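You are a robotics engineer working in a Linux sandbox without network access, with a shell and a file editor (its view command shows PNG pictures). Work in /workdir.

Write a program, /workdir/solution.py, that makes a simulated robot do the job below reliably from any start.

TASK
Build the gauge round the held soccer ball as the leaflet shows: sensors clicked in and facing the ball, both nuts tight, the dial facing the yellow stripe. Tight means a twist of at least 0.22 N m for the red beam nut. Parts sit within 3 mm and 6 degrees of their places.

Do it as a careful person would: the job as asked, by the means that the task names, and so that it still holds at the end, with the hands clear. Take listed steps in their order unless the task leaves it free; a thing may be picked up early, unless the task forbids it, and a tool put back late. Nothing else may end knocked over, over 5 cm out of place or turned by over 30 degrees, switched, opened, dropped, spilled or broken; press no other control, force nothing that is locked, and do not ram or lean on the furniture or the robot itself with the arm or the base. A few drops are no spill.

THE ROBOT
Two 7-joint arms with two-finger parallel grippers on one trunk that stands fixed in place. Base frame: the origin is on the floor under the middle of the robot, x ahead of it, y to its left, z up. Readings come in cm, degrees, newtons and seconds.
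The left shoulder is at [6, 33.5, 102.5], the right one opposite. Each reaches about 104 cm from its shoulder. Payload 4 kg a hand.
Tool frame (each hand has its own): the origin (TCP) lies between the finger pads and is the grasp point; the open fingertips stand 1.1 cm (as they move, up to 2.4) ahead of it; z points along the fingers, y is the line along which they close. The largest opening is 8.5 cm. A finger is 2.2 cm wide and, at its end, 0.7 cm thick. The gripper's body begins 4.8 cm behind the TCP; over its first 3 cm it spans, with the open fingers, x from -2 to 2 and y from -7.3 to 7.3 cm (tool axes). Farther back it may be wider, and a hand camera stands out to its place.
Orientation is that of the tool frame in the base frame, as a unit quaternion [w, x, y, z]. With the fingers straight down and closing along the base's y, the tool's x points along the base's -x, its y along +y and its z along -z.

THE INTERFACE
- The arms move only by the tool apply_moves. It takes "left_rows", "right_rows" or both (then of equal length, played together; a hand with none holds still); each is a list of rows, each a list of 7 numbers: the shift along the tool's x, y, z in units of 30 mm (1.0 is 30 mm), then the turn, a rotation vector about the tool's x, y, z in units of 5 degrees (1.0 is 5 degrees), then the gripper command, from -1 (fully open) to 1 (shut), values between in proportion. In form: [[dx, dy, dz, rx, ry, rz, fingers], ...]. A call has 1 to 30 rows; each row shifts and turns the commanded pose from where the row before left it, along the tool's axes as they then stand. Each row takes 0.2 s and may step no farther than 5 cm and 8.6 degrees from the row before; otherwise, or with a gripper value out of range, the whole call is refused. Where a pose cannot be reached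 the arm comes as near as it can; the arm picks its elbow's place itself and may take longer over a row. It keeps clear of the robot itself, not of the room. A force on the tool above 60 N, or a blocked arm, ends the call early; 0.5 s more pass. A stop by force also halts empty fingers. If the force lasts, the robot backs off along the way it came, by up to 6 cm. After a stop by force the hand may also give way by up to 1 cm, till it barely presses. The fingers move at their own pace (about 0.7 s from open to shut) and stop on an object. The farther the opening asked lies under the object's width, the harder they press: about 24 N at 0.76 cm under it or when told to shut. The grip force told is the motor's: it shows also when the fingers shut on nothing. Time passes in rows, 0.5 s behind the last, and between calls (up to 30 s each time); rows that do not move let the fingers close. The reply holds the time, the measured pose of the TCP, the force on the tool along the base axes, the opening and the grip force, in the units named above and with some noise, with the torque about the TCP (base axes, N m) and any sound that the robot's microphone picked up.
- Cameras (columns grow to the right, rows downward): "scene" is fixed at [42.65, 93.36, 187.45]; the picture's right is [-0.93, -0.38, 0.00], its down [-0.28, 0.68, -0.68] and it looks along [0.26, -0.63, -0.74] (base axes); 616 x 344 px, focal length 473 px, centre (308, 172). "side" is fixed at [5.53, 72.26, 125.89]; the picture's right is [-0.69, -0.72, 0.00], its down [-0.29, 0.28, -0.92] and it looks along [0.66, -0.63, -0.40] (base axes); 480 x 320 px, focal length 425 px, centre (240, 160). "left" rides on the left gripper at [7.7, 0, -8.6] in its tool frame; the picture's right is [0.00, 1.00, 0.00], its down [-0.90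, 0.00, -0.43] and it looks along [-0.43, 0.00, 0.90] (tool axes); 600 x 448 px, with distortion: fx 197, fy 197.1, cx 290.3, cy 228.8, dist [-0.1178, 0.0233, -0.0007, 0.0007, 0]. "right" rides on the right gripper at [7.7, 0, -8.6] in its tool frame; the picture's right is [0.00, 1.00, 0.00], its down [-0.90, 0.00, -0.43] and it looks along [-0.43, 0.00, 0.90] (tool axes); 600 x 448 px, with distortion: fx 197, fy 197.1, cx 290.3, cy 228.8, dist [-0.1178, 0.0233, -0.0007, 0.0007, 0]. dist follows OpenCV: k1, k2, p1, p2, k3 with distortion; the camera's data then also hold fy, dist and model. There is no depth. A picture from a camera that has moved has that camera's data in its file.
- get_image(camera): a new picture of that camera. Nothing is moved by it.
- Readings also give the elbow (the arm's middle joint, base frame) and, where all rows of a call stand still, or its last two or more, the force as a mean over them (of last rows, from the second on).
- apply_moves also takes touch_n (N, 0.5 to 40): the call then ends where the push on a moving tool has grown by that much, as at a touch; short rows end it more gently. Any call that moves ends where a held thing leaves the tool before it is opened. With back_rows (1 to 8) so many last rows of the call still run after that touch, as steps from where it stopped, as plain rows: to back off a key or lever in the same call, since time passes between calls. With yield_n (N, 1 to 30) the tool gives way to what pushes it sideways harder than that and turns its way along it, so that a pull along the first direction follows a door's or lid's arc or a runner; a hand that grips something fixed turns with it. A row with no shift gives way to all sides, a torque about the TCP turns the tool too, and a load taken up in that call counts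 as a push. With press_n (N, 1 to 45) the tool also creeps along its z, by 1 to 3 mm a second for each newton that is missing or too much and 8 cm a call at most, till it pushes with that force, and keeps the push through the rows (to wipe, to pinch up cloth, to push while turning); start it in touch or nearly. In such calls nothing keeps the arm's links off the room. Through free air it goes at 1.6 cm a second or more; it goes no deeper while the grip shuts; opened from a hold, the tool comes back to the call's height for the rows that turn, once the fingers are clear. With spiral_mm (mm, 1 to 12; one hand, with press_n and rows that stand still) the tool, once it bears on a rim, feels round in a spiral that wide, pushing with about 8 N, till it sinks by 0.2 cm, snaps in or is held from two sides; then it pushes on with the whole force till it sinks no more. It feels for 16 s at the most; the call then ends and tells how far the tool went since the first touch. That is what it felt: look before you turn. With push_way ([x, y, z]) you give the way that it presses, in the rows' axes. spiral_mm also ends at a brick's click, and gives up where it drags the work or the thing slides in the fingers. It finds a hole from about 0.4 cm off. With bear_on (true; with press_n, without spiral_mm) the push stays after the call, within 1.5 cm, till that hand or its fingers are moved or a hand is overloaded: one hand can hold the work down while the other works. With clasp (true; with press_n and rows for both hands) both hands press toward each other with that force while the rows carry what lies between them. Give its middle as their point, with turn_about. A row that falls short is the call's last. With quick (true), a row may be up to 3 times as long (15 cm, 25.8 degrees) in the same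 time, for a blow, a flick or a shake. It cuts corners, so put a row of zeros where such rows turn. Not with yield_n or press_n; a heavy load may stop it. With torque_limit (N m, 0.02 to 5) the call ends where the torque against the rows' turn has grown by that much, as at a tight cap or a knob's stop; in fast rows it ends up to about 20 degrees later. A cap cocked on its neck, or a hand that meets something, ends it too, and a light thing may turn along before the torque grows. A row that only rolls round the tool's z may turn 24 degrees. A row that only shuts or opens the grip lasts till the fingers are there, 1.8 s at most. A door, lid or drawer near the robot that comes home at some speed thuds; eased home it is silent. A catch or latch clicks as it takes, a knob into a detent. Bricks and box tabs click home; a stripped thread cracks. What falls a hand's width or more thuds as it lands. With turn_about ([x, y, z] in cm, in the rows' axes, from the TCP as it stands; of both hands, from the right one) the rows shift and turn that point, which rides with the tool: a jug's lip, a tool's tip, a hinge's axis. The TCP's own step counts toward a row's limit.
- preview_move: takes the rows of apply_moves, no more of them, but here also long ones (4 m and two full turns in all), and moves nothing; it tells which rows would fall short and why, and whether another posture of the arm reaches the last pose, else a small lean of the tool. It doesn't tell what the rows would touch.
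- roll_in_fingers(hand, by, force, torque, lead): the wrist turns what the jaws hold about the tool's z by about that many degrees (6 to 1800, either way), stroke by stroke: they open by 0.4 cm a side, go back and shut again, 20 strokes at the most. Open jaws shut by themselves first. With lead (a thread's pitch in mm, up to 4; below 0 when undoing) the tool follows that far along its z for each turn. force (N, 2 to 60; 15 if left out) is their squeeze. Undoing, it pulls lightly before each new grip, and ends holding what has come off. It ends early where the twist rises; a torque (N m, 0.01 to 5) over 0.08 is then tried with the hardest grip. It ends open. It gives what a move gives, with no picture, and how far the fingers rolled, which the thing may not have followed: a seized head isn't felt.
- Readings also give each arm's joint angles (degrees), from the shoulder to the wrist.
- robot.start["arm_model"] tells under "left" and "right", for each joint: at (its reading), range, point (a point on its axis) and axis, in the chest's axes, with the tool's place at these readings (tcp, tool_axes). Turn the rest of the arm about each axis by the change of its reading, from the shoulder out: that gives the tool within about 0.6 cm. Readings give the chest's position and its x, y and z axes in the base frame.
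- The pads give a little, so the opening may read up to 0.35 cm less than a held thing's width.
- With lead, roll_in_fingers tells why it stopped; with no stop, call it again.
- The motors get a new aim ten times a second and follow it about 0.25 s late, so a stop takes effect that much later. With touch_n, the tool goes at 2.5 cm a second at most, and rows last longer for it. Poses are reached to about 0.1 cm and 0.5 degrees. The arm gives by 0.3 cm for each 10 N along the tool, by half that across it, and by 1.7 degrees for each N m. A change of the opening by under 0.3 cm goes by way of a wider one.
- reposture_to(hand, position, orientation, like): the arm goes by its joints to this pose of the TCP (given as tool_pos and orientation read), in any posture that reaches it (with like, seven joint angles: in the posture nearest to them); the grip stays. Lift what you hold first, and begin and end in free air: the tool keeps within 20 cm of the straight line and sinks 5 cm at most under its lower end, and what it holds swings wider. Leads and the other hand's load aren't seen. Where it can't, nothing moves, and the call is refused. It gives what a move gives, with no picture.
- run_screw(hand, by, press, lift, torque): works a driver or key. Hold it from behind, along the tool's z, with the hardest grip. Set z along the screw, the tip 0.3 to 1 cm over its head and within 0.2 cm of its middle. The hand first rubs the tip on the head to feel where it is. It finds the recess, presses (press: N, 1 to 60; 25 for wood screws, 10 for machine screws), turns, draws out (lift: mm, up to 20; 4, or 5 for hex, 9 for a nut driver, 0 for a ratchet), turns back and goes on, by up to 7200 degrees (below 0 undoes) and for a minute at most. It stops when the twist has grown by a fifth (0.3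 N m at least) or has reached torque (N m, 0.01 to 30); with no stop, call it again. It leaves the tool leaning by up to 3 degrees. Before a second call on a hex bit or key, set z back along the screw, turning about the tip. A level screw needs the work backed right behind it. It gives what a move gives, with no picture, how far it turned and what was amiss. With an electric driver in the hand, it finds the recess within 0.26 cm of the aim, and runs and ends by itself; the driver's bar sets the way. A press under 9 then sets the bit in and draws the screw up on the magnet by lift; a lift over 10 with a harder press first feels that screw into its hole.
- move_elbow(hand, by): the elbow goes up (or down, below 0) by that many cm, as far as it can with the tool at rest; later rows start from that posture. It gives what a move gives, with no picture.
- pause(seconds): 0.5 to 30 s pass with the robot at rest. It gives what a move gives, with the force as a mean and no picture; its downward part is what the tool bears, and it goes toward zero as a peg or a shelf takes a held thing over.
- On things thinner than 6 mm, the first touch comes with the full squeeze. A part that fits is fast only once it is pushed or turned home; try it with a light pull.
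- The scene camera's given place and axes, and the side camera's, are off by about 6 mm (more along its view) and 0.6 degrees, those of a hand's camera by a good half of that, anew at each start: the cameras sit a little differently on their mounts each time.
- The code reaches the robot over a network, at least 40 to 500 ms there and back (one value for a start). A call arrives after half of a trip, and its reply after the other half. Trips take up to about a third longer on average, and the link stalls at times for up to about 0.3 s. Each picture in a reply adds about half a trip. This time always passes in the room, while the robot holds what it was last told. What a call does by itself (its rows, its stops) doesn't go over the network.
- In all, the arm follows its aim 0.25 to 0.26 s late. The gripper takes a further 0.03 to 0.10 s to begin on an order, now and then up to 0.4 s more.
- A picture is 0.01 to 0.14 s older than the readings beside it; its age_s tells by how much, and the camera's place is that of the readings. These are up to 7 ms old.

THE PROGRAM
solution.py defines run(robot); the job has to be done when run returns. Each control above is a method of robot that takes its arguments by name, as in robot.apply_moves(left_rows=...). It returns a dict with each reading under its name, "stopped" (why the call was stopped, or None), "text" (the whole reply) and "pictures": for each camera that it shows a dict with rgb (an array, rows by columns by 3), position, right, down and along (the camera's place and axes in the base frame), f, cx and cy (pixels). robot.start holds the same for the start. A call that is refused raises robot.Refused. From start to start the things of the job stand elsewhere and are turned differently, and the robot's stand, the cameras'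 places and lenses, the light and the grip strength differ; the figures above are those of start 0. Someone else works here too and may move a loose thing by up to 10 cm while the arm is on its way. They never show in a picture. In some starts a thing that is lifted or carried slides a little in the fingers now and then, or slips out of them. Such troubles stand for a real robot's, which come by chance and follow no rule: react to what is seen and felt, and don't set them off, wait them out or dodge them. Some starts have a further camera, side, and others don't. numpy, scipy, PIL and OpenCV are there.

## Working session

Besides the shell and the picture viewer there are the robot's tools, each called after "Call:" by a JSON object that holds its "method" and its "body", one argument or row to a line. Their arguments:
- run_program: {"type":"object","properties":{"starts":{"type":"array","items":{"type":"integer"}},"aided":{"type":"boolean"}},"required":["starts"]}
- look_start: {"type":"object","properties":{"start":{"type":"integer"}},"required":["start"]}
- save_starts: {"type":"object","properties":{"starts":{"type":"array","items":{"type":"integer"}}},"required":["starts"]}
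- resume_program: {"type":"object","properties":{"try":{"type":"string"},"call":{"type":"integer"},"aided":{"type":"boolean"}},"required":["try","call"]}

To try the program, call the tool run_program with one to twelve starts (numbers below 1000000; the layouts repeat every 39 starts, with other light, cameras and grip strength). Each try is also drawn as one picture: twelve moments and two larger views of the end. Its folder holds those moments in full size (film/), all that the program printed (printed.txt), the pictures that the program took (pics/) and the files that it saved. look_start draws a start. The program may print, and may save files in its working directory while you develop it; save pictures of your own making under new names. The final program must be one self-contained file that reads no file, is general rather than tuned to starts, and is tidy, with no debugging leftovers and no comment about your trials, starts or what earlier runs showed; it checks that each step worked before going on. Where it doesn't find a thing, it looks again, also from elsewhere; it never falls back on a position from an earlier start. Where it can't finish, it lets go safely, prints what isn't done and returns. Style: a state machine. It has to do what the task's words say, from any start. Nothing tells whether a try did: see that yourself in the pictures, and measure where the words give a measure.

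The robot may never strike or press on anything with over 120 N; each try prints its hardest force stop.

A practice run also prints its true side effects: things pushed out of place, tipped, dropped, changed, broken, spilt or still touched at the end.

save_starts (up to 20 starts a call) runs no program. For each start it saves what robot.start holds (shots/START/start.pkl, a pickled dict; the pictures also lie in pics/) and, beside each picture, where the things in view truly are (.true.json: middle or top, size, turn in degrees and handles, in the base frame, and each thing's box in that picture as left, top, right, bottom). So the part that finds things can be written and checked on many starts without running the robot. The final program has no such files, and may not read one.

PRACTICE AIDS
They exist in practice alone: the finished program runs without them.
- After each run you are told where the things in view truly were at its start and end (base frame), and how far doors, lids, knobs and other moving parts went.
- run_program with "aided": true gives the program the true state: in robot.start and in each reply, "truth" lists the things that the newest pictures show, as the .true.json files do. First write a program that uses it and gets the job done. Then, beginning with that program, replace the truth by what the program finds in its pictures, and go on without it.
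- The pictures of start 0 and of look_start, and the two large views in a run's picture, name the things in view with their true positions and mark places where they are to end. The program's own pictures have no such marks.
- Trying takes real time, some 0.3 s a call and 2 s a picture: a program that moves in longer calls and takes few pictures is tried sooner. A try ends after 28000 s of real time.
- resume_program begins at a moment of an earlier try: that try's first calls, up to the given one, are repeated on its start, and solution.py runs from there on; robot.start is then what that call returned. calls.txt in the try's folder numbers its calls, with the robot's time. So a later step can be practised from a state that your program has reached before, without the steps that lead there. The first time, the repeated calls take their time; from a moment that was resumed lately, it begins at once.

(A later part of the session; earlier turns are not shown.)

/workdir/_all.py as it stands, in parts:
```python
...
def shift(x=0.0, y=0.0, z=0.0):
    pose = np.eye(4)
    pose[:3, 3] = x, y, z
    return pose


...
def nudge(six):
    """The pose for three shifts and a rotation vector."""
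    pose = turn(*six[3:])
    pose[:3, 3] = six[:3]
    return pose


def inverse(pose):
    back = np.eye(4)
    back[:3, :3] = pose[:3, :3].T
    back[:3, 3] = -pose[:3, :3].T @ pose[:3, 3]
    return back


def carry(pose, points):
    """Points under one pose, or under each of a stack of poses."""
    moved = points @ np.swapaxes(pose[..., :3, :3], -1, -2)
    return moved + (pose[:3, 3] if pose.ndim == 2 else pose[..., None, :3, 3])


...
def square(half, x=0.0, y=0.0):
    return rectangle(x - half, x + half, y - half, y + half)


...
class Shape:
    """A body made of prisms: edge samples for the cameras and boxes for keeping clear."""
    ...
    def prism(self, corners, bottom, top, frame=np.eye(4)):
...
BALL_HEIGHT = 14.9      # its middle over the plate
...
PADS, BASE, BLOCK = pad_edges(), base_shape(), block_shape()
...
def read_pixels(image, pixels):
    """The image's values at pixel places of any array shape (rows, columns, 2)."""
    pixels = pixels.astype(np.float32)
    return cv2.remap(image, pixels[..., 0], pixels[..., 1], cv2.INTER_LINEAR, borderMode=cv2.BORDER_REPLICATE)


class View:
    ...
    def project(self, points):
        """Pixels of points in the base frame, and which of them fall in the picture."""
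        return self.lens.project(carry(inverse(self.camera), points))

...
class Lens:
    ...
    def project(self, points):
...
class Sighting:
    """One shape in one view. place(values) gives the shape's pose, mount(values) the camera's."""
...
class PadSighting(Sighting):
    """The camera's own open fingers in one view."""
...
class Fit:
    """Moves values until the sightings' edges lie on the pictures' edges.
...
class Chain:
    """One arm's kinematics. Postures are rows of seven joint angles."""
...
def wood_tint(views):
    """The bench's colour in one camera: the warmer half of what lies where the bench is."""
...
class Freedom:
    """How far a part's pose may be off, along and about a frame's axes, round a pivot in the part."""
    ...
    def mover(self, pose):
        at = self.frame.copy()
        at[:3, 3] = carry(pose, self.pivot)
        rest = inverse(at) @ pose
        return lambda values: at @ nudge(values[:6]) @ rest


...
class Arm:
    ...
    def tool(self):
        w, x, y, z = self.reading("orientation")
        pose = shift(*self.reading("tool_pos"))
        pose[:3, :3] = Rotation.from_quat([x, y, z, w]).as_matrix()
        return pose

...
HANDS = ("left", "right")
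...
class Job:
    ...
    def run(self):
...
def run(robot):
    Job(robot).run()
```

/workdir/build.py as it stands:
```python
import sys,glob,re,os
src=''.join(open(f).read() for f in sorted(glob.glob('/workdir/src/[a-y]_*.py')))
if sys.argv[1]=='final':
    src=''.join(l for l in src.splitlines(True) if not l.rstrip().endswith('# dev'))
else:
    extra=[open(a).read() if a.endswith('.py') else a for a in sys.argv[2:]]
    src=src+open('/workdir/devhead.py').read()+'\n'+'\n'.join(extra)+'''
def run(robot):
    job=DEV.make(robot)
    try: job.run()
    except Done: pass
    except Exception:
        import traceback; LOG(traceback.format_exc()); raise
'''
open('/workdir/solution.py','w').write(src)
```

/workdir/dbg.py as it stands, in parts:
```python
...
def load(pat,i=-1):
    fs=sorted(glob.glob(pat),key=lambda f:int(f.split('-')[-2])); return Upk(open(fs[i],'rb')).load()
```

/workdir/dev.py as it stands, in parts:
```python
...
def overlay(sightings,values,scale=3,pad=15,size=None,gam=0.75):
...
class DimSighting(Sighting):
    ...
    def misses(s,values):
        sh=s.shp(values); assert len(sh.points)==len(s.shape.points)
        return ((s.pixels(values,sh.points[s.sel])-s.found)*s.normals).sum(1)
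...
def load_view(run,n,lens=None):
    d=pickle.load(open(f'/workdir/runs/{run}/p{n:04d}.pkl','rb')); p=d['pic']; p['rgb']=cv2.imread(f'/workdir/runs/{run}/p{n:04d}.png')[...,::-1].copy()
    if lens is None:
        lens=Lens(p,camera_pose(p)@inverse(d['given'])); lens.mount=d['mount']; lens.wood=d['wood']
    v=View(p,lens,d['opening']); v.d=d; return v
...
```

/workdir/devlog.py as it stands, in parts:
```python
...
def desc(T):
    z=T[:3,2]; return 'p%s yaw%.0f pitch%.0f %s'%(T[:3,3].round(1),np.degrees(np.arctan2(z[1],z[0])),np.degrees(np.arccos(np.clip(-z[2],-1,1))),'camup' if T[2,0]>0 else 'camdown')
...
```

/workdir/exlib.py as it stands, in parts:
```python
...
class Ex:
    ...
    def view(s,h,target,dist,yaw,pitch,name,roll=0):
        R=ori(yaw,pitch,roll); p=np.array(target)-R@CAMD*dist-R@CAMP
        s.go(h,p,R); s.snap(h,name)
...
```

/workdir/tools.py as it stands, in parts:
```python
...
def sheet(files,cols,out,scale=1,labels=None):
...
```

View /workdir/o.png

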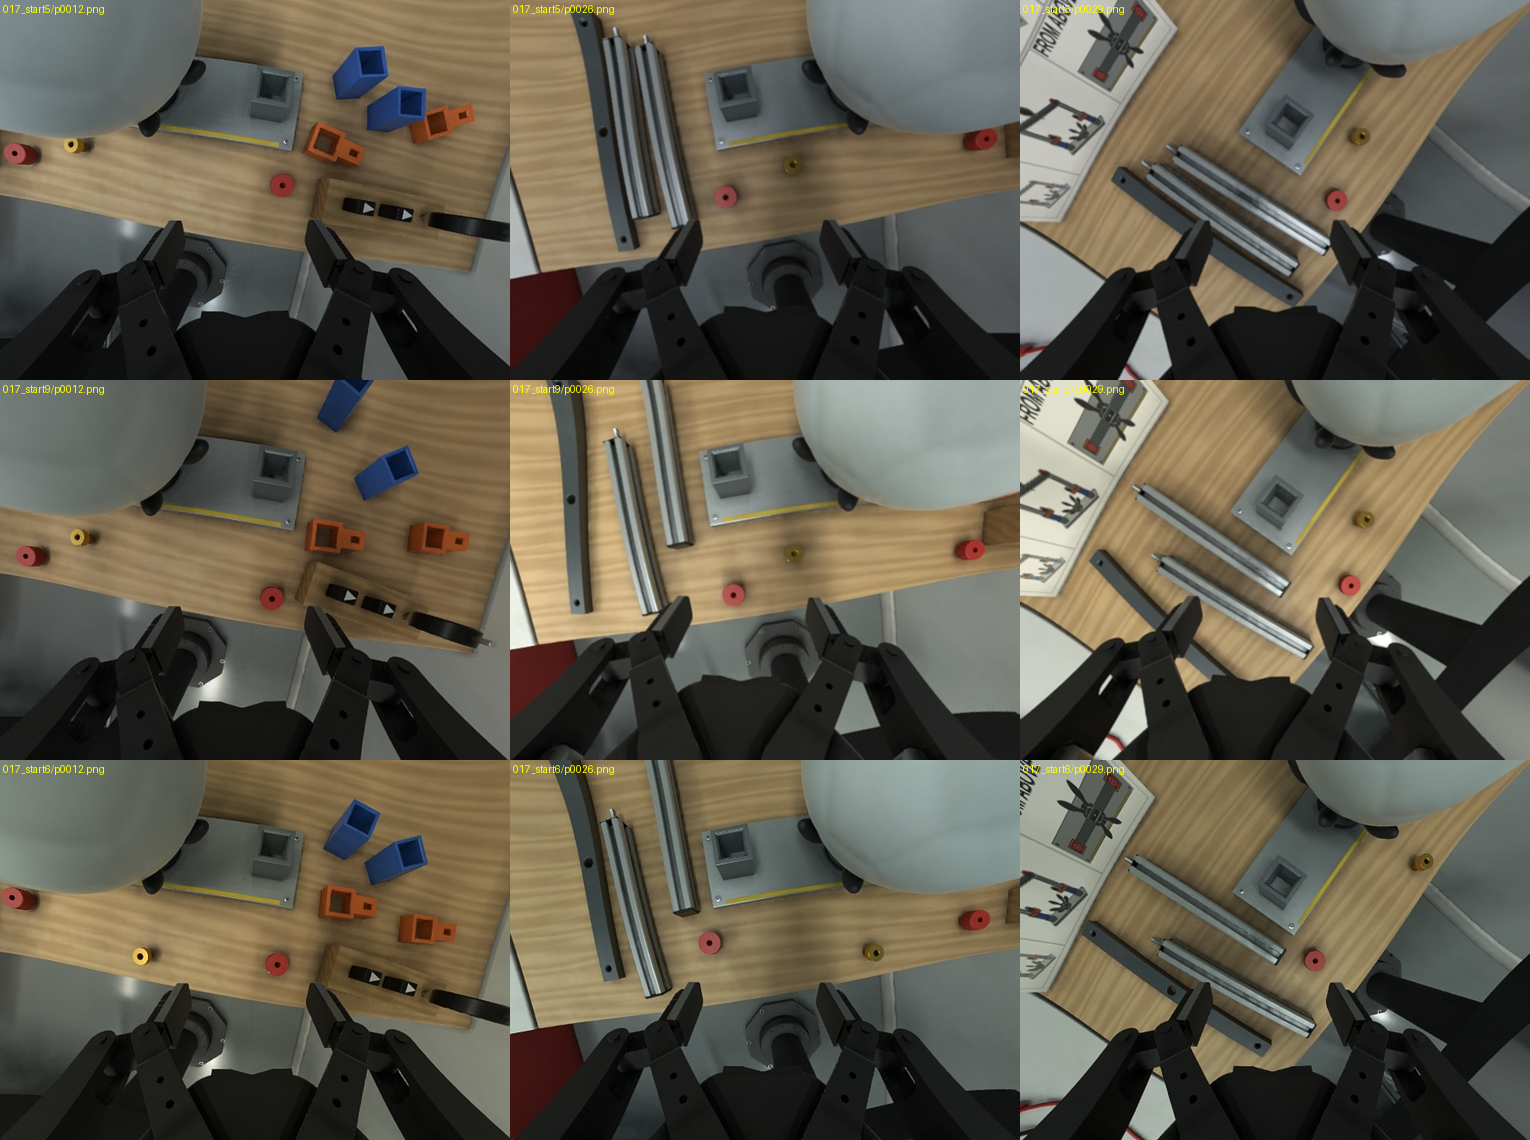

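```bash
cd /workdir; cat > cal.py <<'EOF'
from dev import *
def survey_views(run,n=11):
    s=int(run.split('start')[1]); V={'left':[],'right':[]}; L={}
    for f in sorted(glob.glob(f'runs/{run}/p0*.png'))[:n]:
        k=int(f[-8:-4]); d=pickle.load(open(f[:-3]+'pkl','rb')); h=d['hand']
        v=load_view(run,k,L.get(h)); L[h]=v.lens; v.n=k; V[h].append(v)
    for h in V: L[h].wood=wood_tint(V[h][:1]); L[h].mount=L[h].given
    return V,L
TRUE=shift(71.8,-9.8,75.2)
def calib(V,L,base,pads=True,extra=None,reaches=(7, 6, 5, 4, 3, 2, 2, 1.5)):
    place, S = Freedom(np.zeros(6), np.zeros(3)).mover(base), []
    ball=carry(base,np.array([0,0,BALL_HEIGHT]))
    for first, hand in zip((6, 12), HANDS):
        def mount(values, first=first, given=L[hand].given):
            return given @ nudge(values[first:first + 6])
        S += [Sighting(view, BASE, place, ball=ball, mount=mount) for view in V[hand]]
        if pads: S += [PadSighting(view, mount) for view in V[hand]]
    fit = Fit(S, [1, 1, 0.05, 0.02, 0.02, 2] + [0.3, 0.3, 0.3, 0.4, 0.4, 0.4] * 2, reaches=reaches)
    return fit,S,place
if __name__=='__main__':
    for s in range(4,10):
        V,L=survey_views(f'017_start{s}')
        print(s,[(L[h].focal,L[h].centre,L[h].distortion[:2]) for h in L])
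        for pads in (True,False):
            fit,S,place=calib(V,L,TRUE,pads)
            print('  ',fit.values,'%.2f'%fit.support)
            print('     ',' '.join('%.2f'%(np.abs(x.misses(fit.values))<1).mean() for x in S))
            if s==5 and pads:
                sheet([overlay([x],fit.values,size=500) for x in [S[1],S[3],S[4],S[6],S[12],S[18]]],3,'o.png')
EOF
python3 cal.py
```

```text
4 [(array([197. , 197.1]), array([290.3, 228.8]), array([-0.118,  0.023])), (array([197. , 197.1]), array([290.3, 228.8]), array([-0.118,  0.023]))]
   [-0.148 -0.041 -0.023  0.005  0.001 -0.003  0.214  0.09   0.172  0.175 -0.079 -0.415  0.333 -0.124 -0.528 -0.156 -0.056  0.342] 0.88
      0.91 0.95 0.88 0.69 0.97 0.99 0.98 0.99 0.99 0.98 0.75 0.90 0.90 0.95 0.77 0.78 0.99 0.99 0.96 0.99 0.94 0.96
   [-0.116 -0.044 -0.003  0.001  0.    -0.013  0.101  0.035  0.208  0.191  0.094 -0.301  0.34  -0.174 -0.584 -0.214 -0.049  0.344] 0.84
      0.90 0.95 0.82 0.68 0.97 0.76 0.90 0.91 0.94 0.75 0.79
5 [(array([197. , 197.1]), array([290.3, 228.8]), array([-0.118,  0.023])), (array([197. , 197.1]), array([290.3, 228.8]), array([-0.118,  0.023]))]
   [ 0.017 -0.086  0.103 -0.003  0.002  0.11   0.089 -0.074 -0.255 -0.821 -0.581 -0.392 -0.193 -0.023  0.237 -0.606  0.863  0.517] 0.69
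      0.78 0.79 0.75 0.34 0.77 0.75 0.68 0.68 0.76 0.69 0.79 0.88 0.80 0.60 0.70 0.78 0.61 0.61 0.63 0.63 0.56 0.58
   [ 0.015 -0.069  0.022 -0.004  0.001 -0.009 -0.275  0.28   0.236  0.192 -0.104  0.152  0.134  0.233  0.611 -0.025  0.36   0.271] 0.82
      0.85 0.89 0.82 0.50 0.93 0.74 0.94 0.91 0.86 0.74 0.84
6 [(array([197. , 197.1]), array([290.3, 228.8]), array([-0.118,  0.023])), (array([197. , 197.1]), array([290.3, 228.8]), array([-0.118,  0.023]))]
   [ 0.035 -0.075  0.027 -0.001  0.002  0.022 -0.152 -0.06  -0.124 -0.271  0.015 -0.203 -0.129 -0.027  0.074  0.097  0.25   0.177] 0.88
      0.81 0.95 0.82 0.70 0.97 0.98 0.99 1.00 0.99 0.96 0.80 0.94 0.94 0.82 0.89 0.82 1.00 0.99 0.96 0.99 0.98 0.99
   [ 0.021 -0.034  0.005  0.002  0.002  0.009 -0.198  0.051 -0.082 -0.113  0.034 -0.213 -0.165 -0.027  0.104  0.092  0.247  0.168] 0.85
      0.82 0.95 0.84 0.71 0.97 0.79 0.95 0.94 0.85 0.87 0.81
7 [(array([197. , 197.1]), array([290.3, 228.8]), array([-0.118,  0.023])), (array([197. , 197.1]), array([290.3, 228.8]), array([-0.118,  0.023]))]
   [-0.131  0.036  0.012 -0.005 -0.001 -0.03   0.09   0.232 -0.345  0.016  0.37   0.085 -0.118 -0.125  0.086 -0.131  0.174  0.044] 0.83
      0.78 0.87 0.84 0.70 0.89 0.98 0.99 0.98 0.96 0.98 0.83 0.91 0.66 0.80 0.82 0.85 1.00 0.95 0.96 1.00 1.00 1.00
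   [-0.025  0.028  0.001 -0.001  0.001 -0.012  0.054 -0.02  -0.455 -0.345  0.431  0.064 -0.025 -0.258  0.092 -0.154  0.077 -0.007] 0.79
      0.79 0.88 0.78 0.71 0.88 0.84 0.92 0.63 0.89 0.82 0.86
8 [(array([197. , 197.1]), array([290.3, 228.8]), array([-0.118,  0.023])), (array([197. , 197.1]), array([290.3, 228.8]), array([-0.118,  0.023]))]
   [-0.093  0.02  -0.024  0.001  0.002 -0.013 -0.022 -0.063  0.207 -0.189  0.034 -0.087 -0.334  0.038 -0.44  -0.304  0.646 -0.398] 0.84
      0.78 0.77 0.92 0.62 0.86 0.99 0.98 0.98 0.96 0.99 0.77 0.94 0.88 0.90 0.77 0.78 1.00 0.98 0.98 0.98 0.96 1.00
   [-0.084  0.019 -0.004  0.001  0.001  0.019 -0.001 -0.11   0.132 -0.322  0.001 -0.117 -0.251  0.01  -0.464 -0.323  0.542 -0.457] 0.80
      0.77 0.81 0.93 0.65 0.86 0.78 0.94 0.89 0.88 0.70 0.78
9 [(array([197. , 197.1]), array([290.3, 228.8]), array([-0.118,  0.023])), (array([197. , 197.1]), array([290.3, 228.8]), array([-0.118,  0.023]))]
   [ 0.05  -0.017  0.138 -0.004  0.001 -0.104  0.197  0.299 -0.167  0.05   0.472 -0.302 -0.074 -0.377  0.208 -0.487  0.543  0.38 ] 0.67
      0.79 0.91 0.65 0.64 0.94 0.49 0.49 0.45 0.55 0.65 0.87 0.81 0.77 0.67 0.40 0.77 0.69 0.64 0.63 0.62 0.63 0.60
   [ 0.072 -0.051  0.026 -0.002  0.001 -0.066  0.53   0.429 -0.133  0.205  0.04  -0.6    0.249 -0.179  0.649  0.107  0.106  0.145] 0.81
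      0.79 0.86 0.82 0.70 0.96 0.82 0.91 0.90 0.81 0.61 0.80
```

View /workdir/o.png

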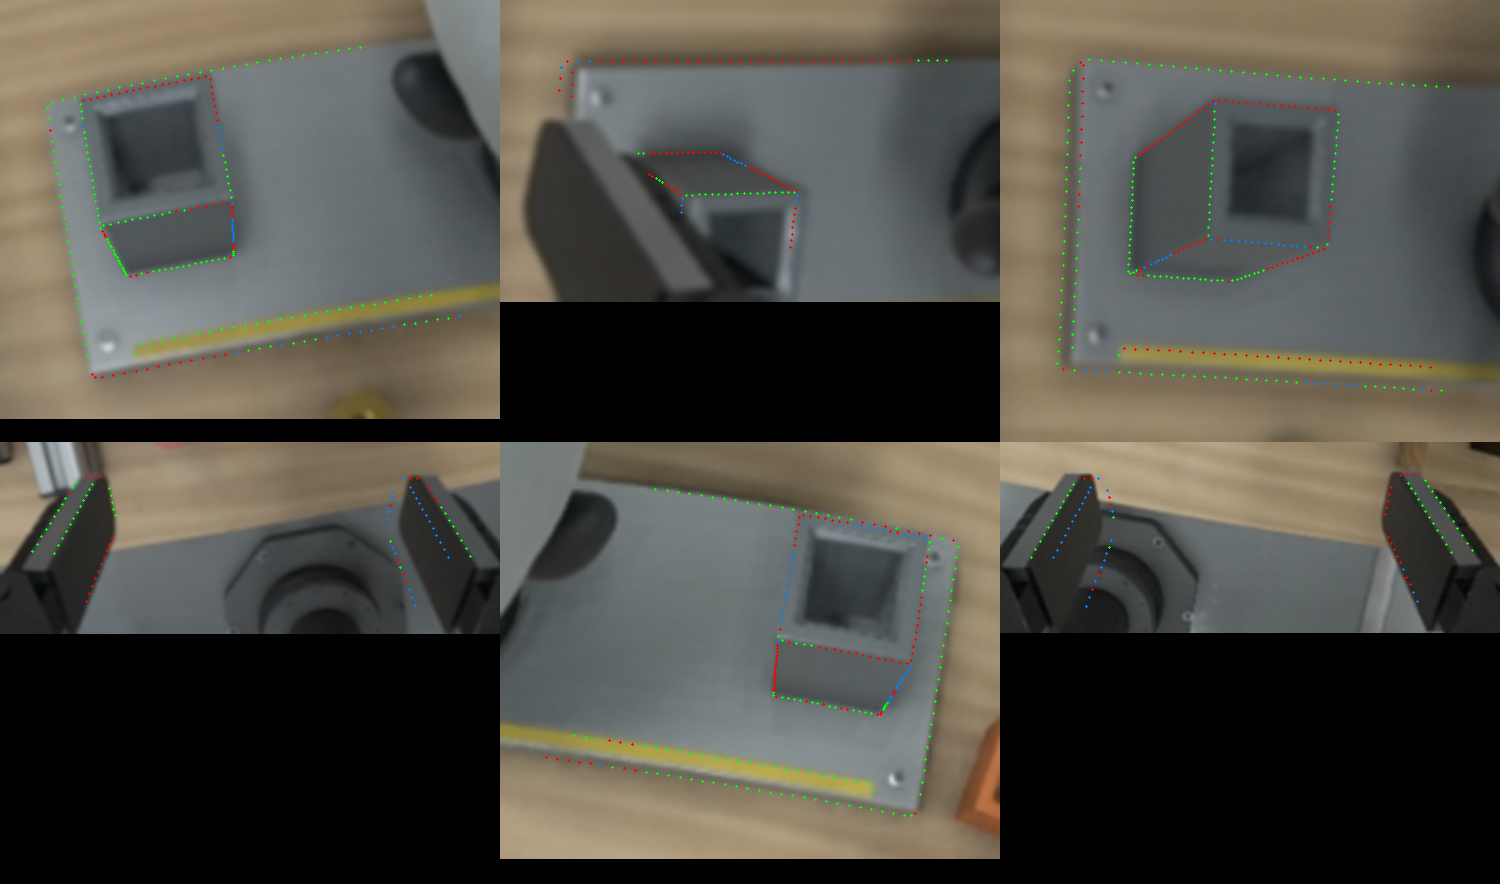

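```bash
cd /workdir; cat > t21.py <<'EOF'
from cal import *
ims=[]
def rect(v,c,z,size,px=400):
    a=(np.arange(px)+.5)/px*size-size/2; Y,X=np.meshgrid(-a,-a); P=np.stack([X+c[0],Y+c[1],0*X+z],-1)
    im=read_pixels(v.smooth,v.project(P.reshape(-1,3))[0].reshape(px,px,2)); im=np.clip((im-20)*1.6,0,255).astype(np.uint8).copy()
    for k in np.arange(-2.5,2.6,.5):
        q=int(px/2+k*px/size); im[px//2-3:px//2+3,q]=(255,0,0); im[q,px//2-3:px//2+3]=(255,0,0)
    return im
for s in (6,4):
    V,L=survey_views(f'017_start{s}'); fit,S,place=calib(V,L,TRUE,False); B=place(fit.values)
    for x in S: x.view.lens.mount=x.mount(fit.values)
    for v in (V['left'][1],V['left'][2],V['left'][4]): ims.append(rect(v,carry(B,np.array([0,17.5,0])),B[2,3]+5,6))
    ims.append(rect(V['left'][2],carry(B,np.array([-5,21,0])),B[2,3],6))
sheet(ims,4,'o.png')
EOF
python3 t21.py
```

```text
(no output)
```

View /workdir/o.png

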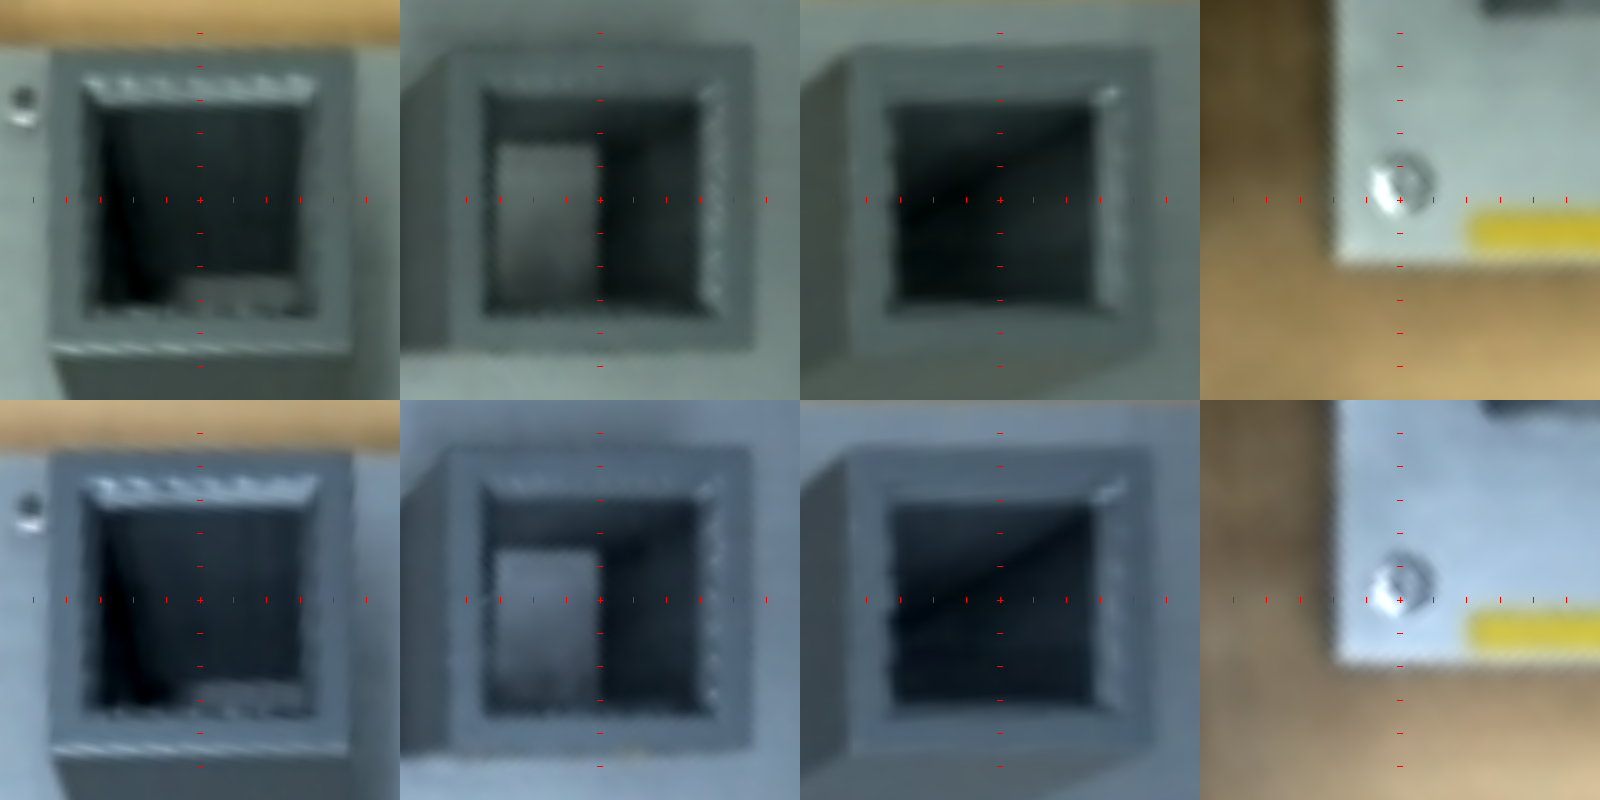

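```bash
cd /workdir; cat > t22.py <<'EOF'
from cal import *
import sys
def two(V,L,base):
    f1,S,place=calib(V,L,base,False)
    S2=S+[PadSighting(x.view,x.mount) for x in S]
    f2=Fit(S2,[1, 1, 0.05, 0.02, 0.02, 2] + [0.3, 0.3, 0.3, 0.4, 0.4, 0.4] * 2,f1.values,reaches=(6,5,4,3,2,2,1.5))
    return f1,f2,S2,place
if __name__=='__main__':
  for s in range(4,10):
    run=f'017_start{s}'
    V,L=survey_views(run); f1,fit,S,place=two(V,L,TRUE); B=place(fit.values)
    print(s,f1.values[:3],fit.values,'%.2f'%fit.support,' '.join('%.2f'%(np.abs(x.misses(fit.values))<1).mean() for x in S[11::3]))
    for x in S: x.view.lens.mount=x.mount(fit.values)
    if s not in (4,6): continue
    for f in sorted(glob.glob(f'runs/{run}/p0*.png'))[:26]:
        k=int(f[-8:-4]); d=pickle.load(open(f[:-3]+'pkl','rb')); h=d['hand']; v=load_view(run,k,L[h])
        pl=Freedom(np.zeros(6),np.zeros(3)).mover(TRUE)
        ft=Fit([Sighting(v,BASE,pl,ball=carry(B,np.array([0,0,BALL_HEIGHT])))],[.3,.3,.3,.001,.001,.001],reaches=(3,2,2,1.5))
        if ft.count>40: print('   ',k,h[0],d['tag'],desc(v.tool),ft.values[:3].round(2),ft.doubt[:3].round(2),ft.count,'%.2f'%ft.support)
EOF
python3 t22.py
```

```text
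4 [-0.116 -0.044 -0.003] [-0.148 -0.041 -0.023  0.005  0.001 -0.002  0.214  0.09   0.172  0.175 -0.078 -0.415  0.333 -0.124 -0.528 -0.155 -0.056  0.342] 0.88 0.99 0.99 0.99 0.94
    3 l /survey p[ 54.9  24.9 105. ] yaw-0 pitch20 camup [-0.14  0.03  0.03] [0.05 0.06 0.15] 277 0.89
    6 r /survey p[ 54.9 -45.  104.9] yaw0 pitch20 camup [-0.06  0.03 -0.14] [0.05 0.07 0.15] 249 0.80
    9 r /survey p[ 49.9 -14.   99.8] yaw5 pitch22 camup [-0.15 -0.02 -0.01] [0.02 0.02 0.04] 373 0.91
    12 r /survey p[ 55.5 -26.9  89.4] yaw9 pitch22 camup [-0.13 -0.03 -0.06] [0.04 0.02 0.07] 199 0.82
    15 r /survey p[ 66.4 -37.9  91.3] yaw55 pitch20 camup [-0.14 -0.07 -0.07] [0.02 0.03 0.08] 201 0.93
    18 r /survey p[ 78.4 -44.9  94.2] yaw-0 pitch20 camup [-0.19  0.05 -0.12] [0.05 0.11 0.16] 105 0.75
    21 r /survey p[ 55.3 -45.9  94.2] yaw-0 pitch15 camup [-0.14  0.   -0.11] [0.03 0.06 0.08] 233 0.73
    26 l /survey p[55.4  7.  89.1] yaw-10 pitch22 camup [-0.18 -0.07  0.03] [0.03 0.02 0.06] 222 0.92
    29 l /survey p[66.3 18.2 91.1] yaw-54 pitch20 camup [-0.15 -0.04 -0.05] [0.02 0.03 0.08] 187 0.86
    32 l /survey p[78.3 25.1 94.2] yaw-0 pitch20 camup [-0.11  0.    0.13] [0.06 0.11 0.16] 100 0.69
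    35 l /survey p[55.3 26.2 94.2] yaw-0 pitch15 camup [-0.15 -0.06 -0.01] [0.03 0.04 0.07] 306 0.96
    39 l right post/approach p[72.2 17.2 84.9] yaw160 pitch0 camdown [-0.13 -0.07  0.08] [0.03 0.03 0.04] 201 0.79
    41 l right post/pick p[72.1 17.2 76.9] yaw153 pitch0 camdown [-0.13 -0.06  0.08] [0.02 0.02 0.02] 106 0.68
    52 l right post/inspect p[ 62.4 -27.5  89. ] yaw0 pitch90 camup [-0.17 -0.12 -0.15] [0.06 0.02 0.09] 151 0.87
    58 l left post/approach p[71.  25.6 85.4] yaw-96 pitch0 camdown [-0.16 -0.12  0.03] [0.02 0.04 0.04] 235 0.90
    60 l left post/pick p[70.1 25.3 76.6] yaw146 pitch1 camdown [-0.13 -0.13  0.09] [0.02 0.04 0.03] 109 0.86
5 [ 0.015 -0.069  0.022] [ 0.004 -0.089  0.045 -0.004  0.002  0.006 -0.176  0.247  0.172  0.085 -0.222  0.084  0.14   0.276  0.593  0.02   0.378  0.279] 0.86 0.98 0.98 1.00 0.96
6 [ 0.021 -0.034  0.005] [ 0.035 -0.075  0.027 -0.001  0.002  0.022 -0.152 -0.06  -0.124 -0.271  0.015 -0.203 -0.129 -0.027  0.074  0.097  0.25   0.177] 0.88 0.98 0.99 0.99 0.98
    3 l /survey p[ 55.1  24.9 105. ] yaw-0 pitch20 camup [0.02 0.   0.03] [0.05 0.06 0.14] 262 0.84
    6 r /survey p[ 55.  -45.2 105. ] yaw0 pitch20 camup [ 0.11  0.   -0.16] [0.05 0.07 0.15] 257 0.83
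    9 r /survey p[ 50.  -14.1  99.8] yaw4 pitch22 camup [ 0.02 -0.06  0.06] [0.02 0.02 0.03] 399 0.95
    12 r /survey p[ 55.6 -26.9  89.2] yaw10 pitch22 camup [ 0.04 -0.09  0.06] [0.03 0.02 0.07] 205 0.85
    15 r /survey p[ 66.9 -37.8  91.2] yaw55 pitch20 camup [ 0.06 -0.03 -0.02] [0.02 0.03 0.08] 187 0.86
    18 r /survey p[ 78.8 -44.8  94.2] yaw0 pitch20 camup [-0.05  0.1  -0.14] [0.05 0.11 0.16] 106 0.76
    21 r /survey p[ 55.7 -45.9  94.3] yaw-1 pitch15 camup [ 0.05 -0.05 -0.02] [0.03 0.05 0.08] 244 0.77
    26 l /survey p[55.7  7.1 89.2] yaw-10 pitch22 camup [ 0.08 -0.08 -0.06] [0.04 0.02 0.07] 228 0.94
    29 l /survey p[66.6 18.2 91.2] yaw-56 pitch20 camup [ 0.01 -0.1  -0.02] [0.02 0.03 0.08] 190 0.88
    32 l /survey p[78.7 25.2 94.2] yaw-0 pitch20 camup [ 0.02 -0.05  0.1 ] [0.07 0.12 0.17] 90 0.67
    35 l /survey p[55.7 26.1 94.2] yaw1 pitch15 camup [ 0.04 -0.07  0.03] [0.03 0.05 0.08] 296 0.93
    41 l right post/approach p[68.2 24.2 84.8] yaw147 pitch0 camdown [ 0.06 -0.18 -0.03] [0.01 0.04 0.04] 226 0.91
    43 l right post/pick p[68.3 24.3 77.2] yaw-80 pitch0 camup [-0.03 -0.15  0.03] [0.03 0.07 0.05] 60 0.43
    54 l right post/inspect p[ 62.  -27.5  89.2] yaw0 pitch90 camup [-0.04 -0.07 -0.11] [0.06 0.02 0.08] 168 0.89
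    60 l left post/approach p[77.9 16.3 85.1] yaw2 pitch10 camup [ 0.02 -0.17 -0.06] [0.06 0.08 0.18] 78 0.63
    70 l left post/inspect p[62.1  7.4 87.7] yaw-0 pitch99 camup [-0.07 -0.05 -0.06] [0.02 0.01 0.03] 169 0.88
    76 l beam/approach p[68.1 30.9 81.5] yaw1 pitch50 camup [-0.02 -0.04  0.03] [0.02 0.06 0.04] 185 0.89
    92 r right nut/approach p[ 58.  -33.5  84.7] yaw106 pitch20 camup [ 0.11 -0.03 -0.02] [0.03 0.01 0.05] 216 0.90
    94 r right nut/pick p[ 57.4 -31.5  77.2] yaw106 pitch20 camup [ 0.19 -0.1   0.03] [0.02 0.01 0.02] 155 0.87
    97 r right nut/put p[ 71.6 -27.8 110.5] yaw45 pitch20 camup [ 0.05  0.02 -0.08] [0.04 0.07 0.27] 93 0.50
7 [-0.025  0.028  0.001] [-0.132  0.035  0.012 -0.005 -0.001 -0.03   0.09   0.232 -0.345  0.015  0.37   0.085 -0.118 -0.125  0.086 -0.131  0.174  0.044] 0.83 0.98 0.96 0.95 1.00
8 [-0.084  0.019 -0.004] [-0.093  0.02  -0.024  0.001  0.002 -0.014 -0.022 -0.063  0.207 -0.189  0.034 -0.086 -0.334  0.038 -0.44  -0.304  0.647 -0.398] 0.84 0.99 0.96 0.98 0.98
9 [ 0.072 -0.051  0.026] [ 0.034 -0.091  0.044 -0.006  0.001 -0.07   0.722  0.41  -0.154  0.117 -0.16  -0.736  0.235 -0.083  0.62   0.161  0.165  0.2  ] 0.86 0.99 0.98 0.99 0.99
```

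```bash
cd /workdir; cat > t23.py <<'EOF'
from cal import *
import pickle
C=[]
for s in range(39):
    st=pickle.load(open(f'shots/{s}/start.pkl','rb')); ch=Chain(st,'left'); C.append([*ch.shoulder,ch.upper+ch.fore,ch.hand])
C=np.array(C); print(C.mean(0),C.min(0),C.max(0))
import t22
ims=[]
def shp(half,c):
    P=np.array([[-half+c,-half],[half-c,-half],[half,-half+c],[half,half-c],[half-c,half],[-half+c,half],[-half,half-c],[-half,-half+c]]) if c else square(half)
    return Shape(0.4).prism(P,0,28)
for s in range(4,10):
    run=f'017_start{s}'
    V,L=survey_views(run); f1,fit,S,place=t22.two(V,L,TRUE)
    for x in S: x.view.lens.mount=x.mount(fit.values)
    for f in sorted(glob.glob(f'runs/{run}/p0*.pkl')):
        d=pickle.load(open(f,'rb'))
        if d['tag'].endswith('post/put'):
            k=int(f[-8:-4]); v=load_view(run,k,L[d['hand']]); pose=v.tool@d['held']
            fr=Freedom([0.3, 0.03, 0.3, 0.3, 4, 0.3], inverse(d['held'])[:3, 3], v.tool); pl=fr.mover(pose); out=''
            for half,c in ((1.48,0),(1.45,0),(1.43,0)):
                sg=Sighting(v,shp(half,c),pl); ft=Fit([sg],fr.spread,reaches=(4,3,2,2)); out+=' | z%.2f r%.1f sup%.2f'%(ft.values[2],ft.values[4],ft.support)
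            print(s,k,out)
            if len(ims)<3 and s in(7,8,5): ims.append(overlay([sg],ft.values,size=500,pad=60))
sheet(ims,3,'o.png')
EOF
python3 t23.py
```

```text
[  6.009  32.999 102.478  73.512  30.95 ] [  5.983  32.978 102.45   73.5    30.95 ] [  6.033  33.018 102.5    73.52   30.95 ]
4 45  | z0.17 r0.2 sup0.99 | z-0.01 r0.3 sup0.99 | z-0.13 r0.4 sup0.99
4 63  | z0.49 r-1.2 sup0.99 | z0.29 r-1.1 sup0.99 | z0.16 r-1.1 sup0.99
5 45  | z0.28 r0.5 sup0.96 | z0.09 r0.6 sup0.96 | z-0.04 r0.6 sup0.96
5 67  | z0.23 r0.4 sup0.99 | z0.02 r0.4 sup0.99 | z-0.12 r0.5 sup0.99
6 47  | z0.21 r0.4 sup1.00 | z0.01 r0.5 sup0.99 | z-0.12 r0.5 sup0.99
6 65  | z0.19 r0.8 sup0.99 | z-0.03 r0.9 sup0.99 | z-0.17 r1.0 sup1.00
7 47  | z0.25 r0.9 sup0.92 | z0.07 r1.1 sup0.93 | z-0.07 r1.2 sup0.90
8 45  | z0.28 r0.8 sup0.91 | z0.09 r0.9 sup0.92 | z-0.03 r0.9 sup0.91
9 47  | z0.20 r0.6 sup0.99 | z-0.01 r0.8 sup0.99 | z-0.13 r1.0 sup1.00
9 63  | z0.20 r0.2 sup0.97 | z0.02 r0.5 sup0.98 | z-0.10 r0.6 sup0.96
```

View /workdir/o.png

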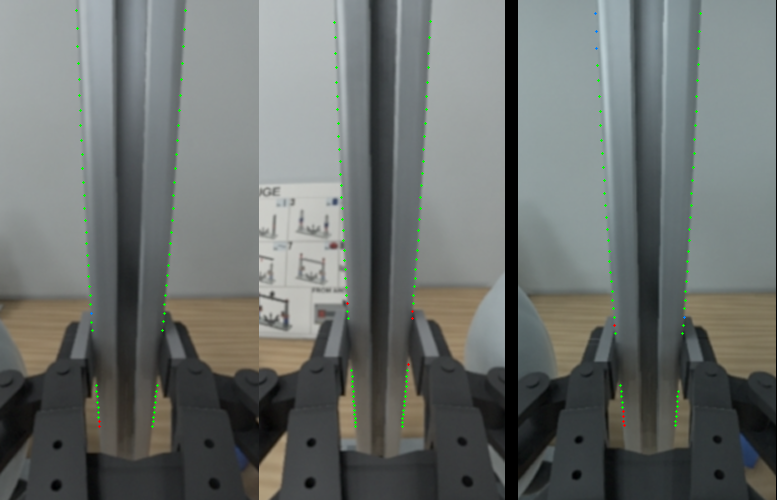

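```bash
cd /workdir; grep -h "^==" runs/017_start6/log.txt | head -5; python3 build.py dev "def _stop(s,v): raise Done()" "Job.calibrate=_stop"
```

```text
== /survey n 0 cpu 1 mem 94
== /take_stock n 35 cpu 7 mem 161
== /next_step n 35 cpu 7 mem 161
== right post/plan n 35 cpu 7 mem 161
== right post/approach n 35 cpu 12 mem 218
```

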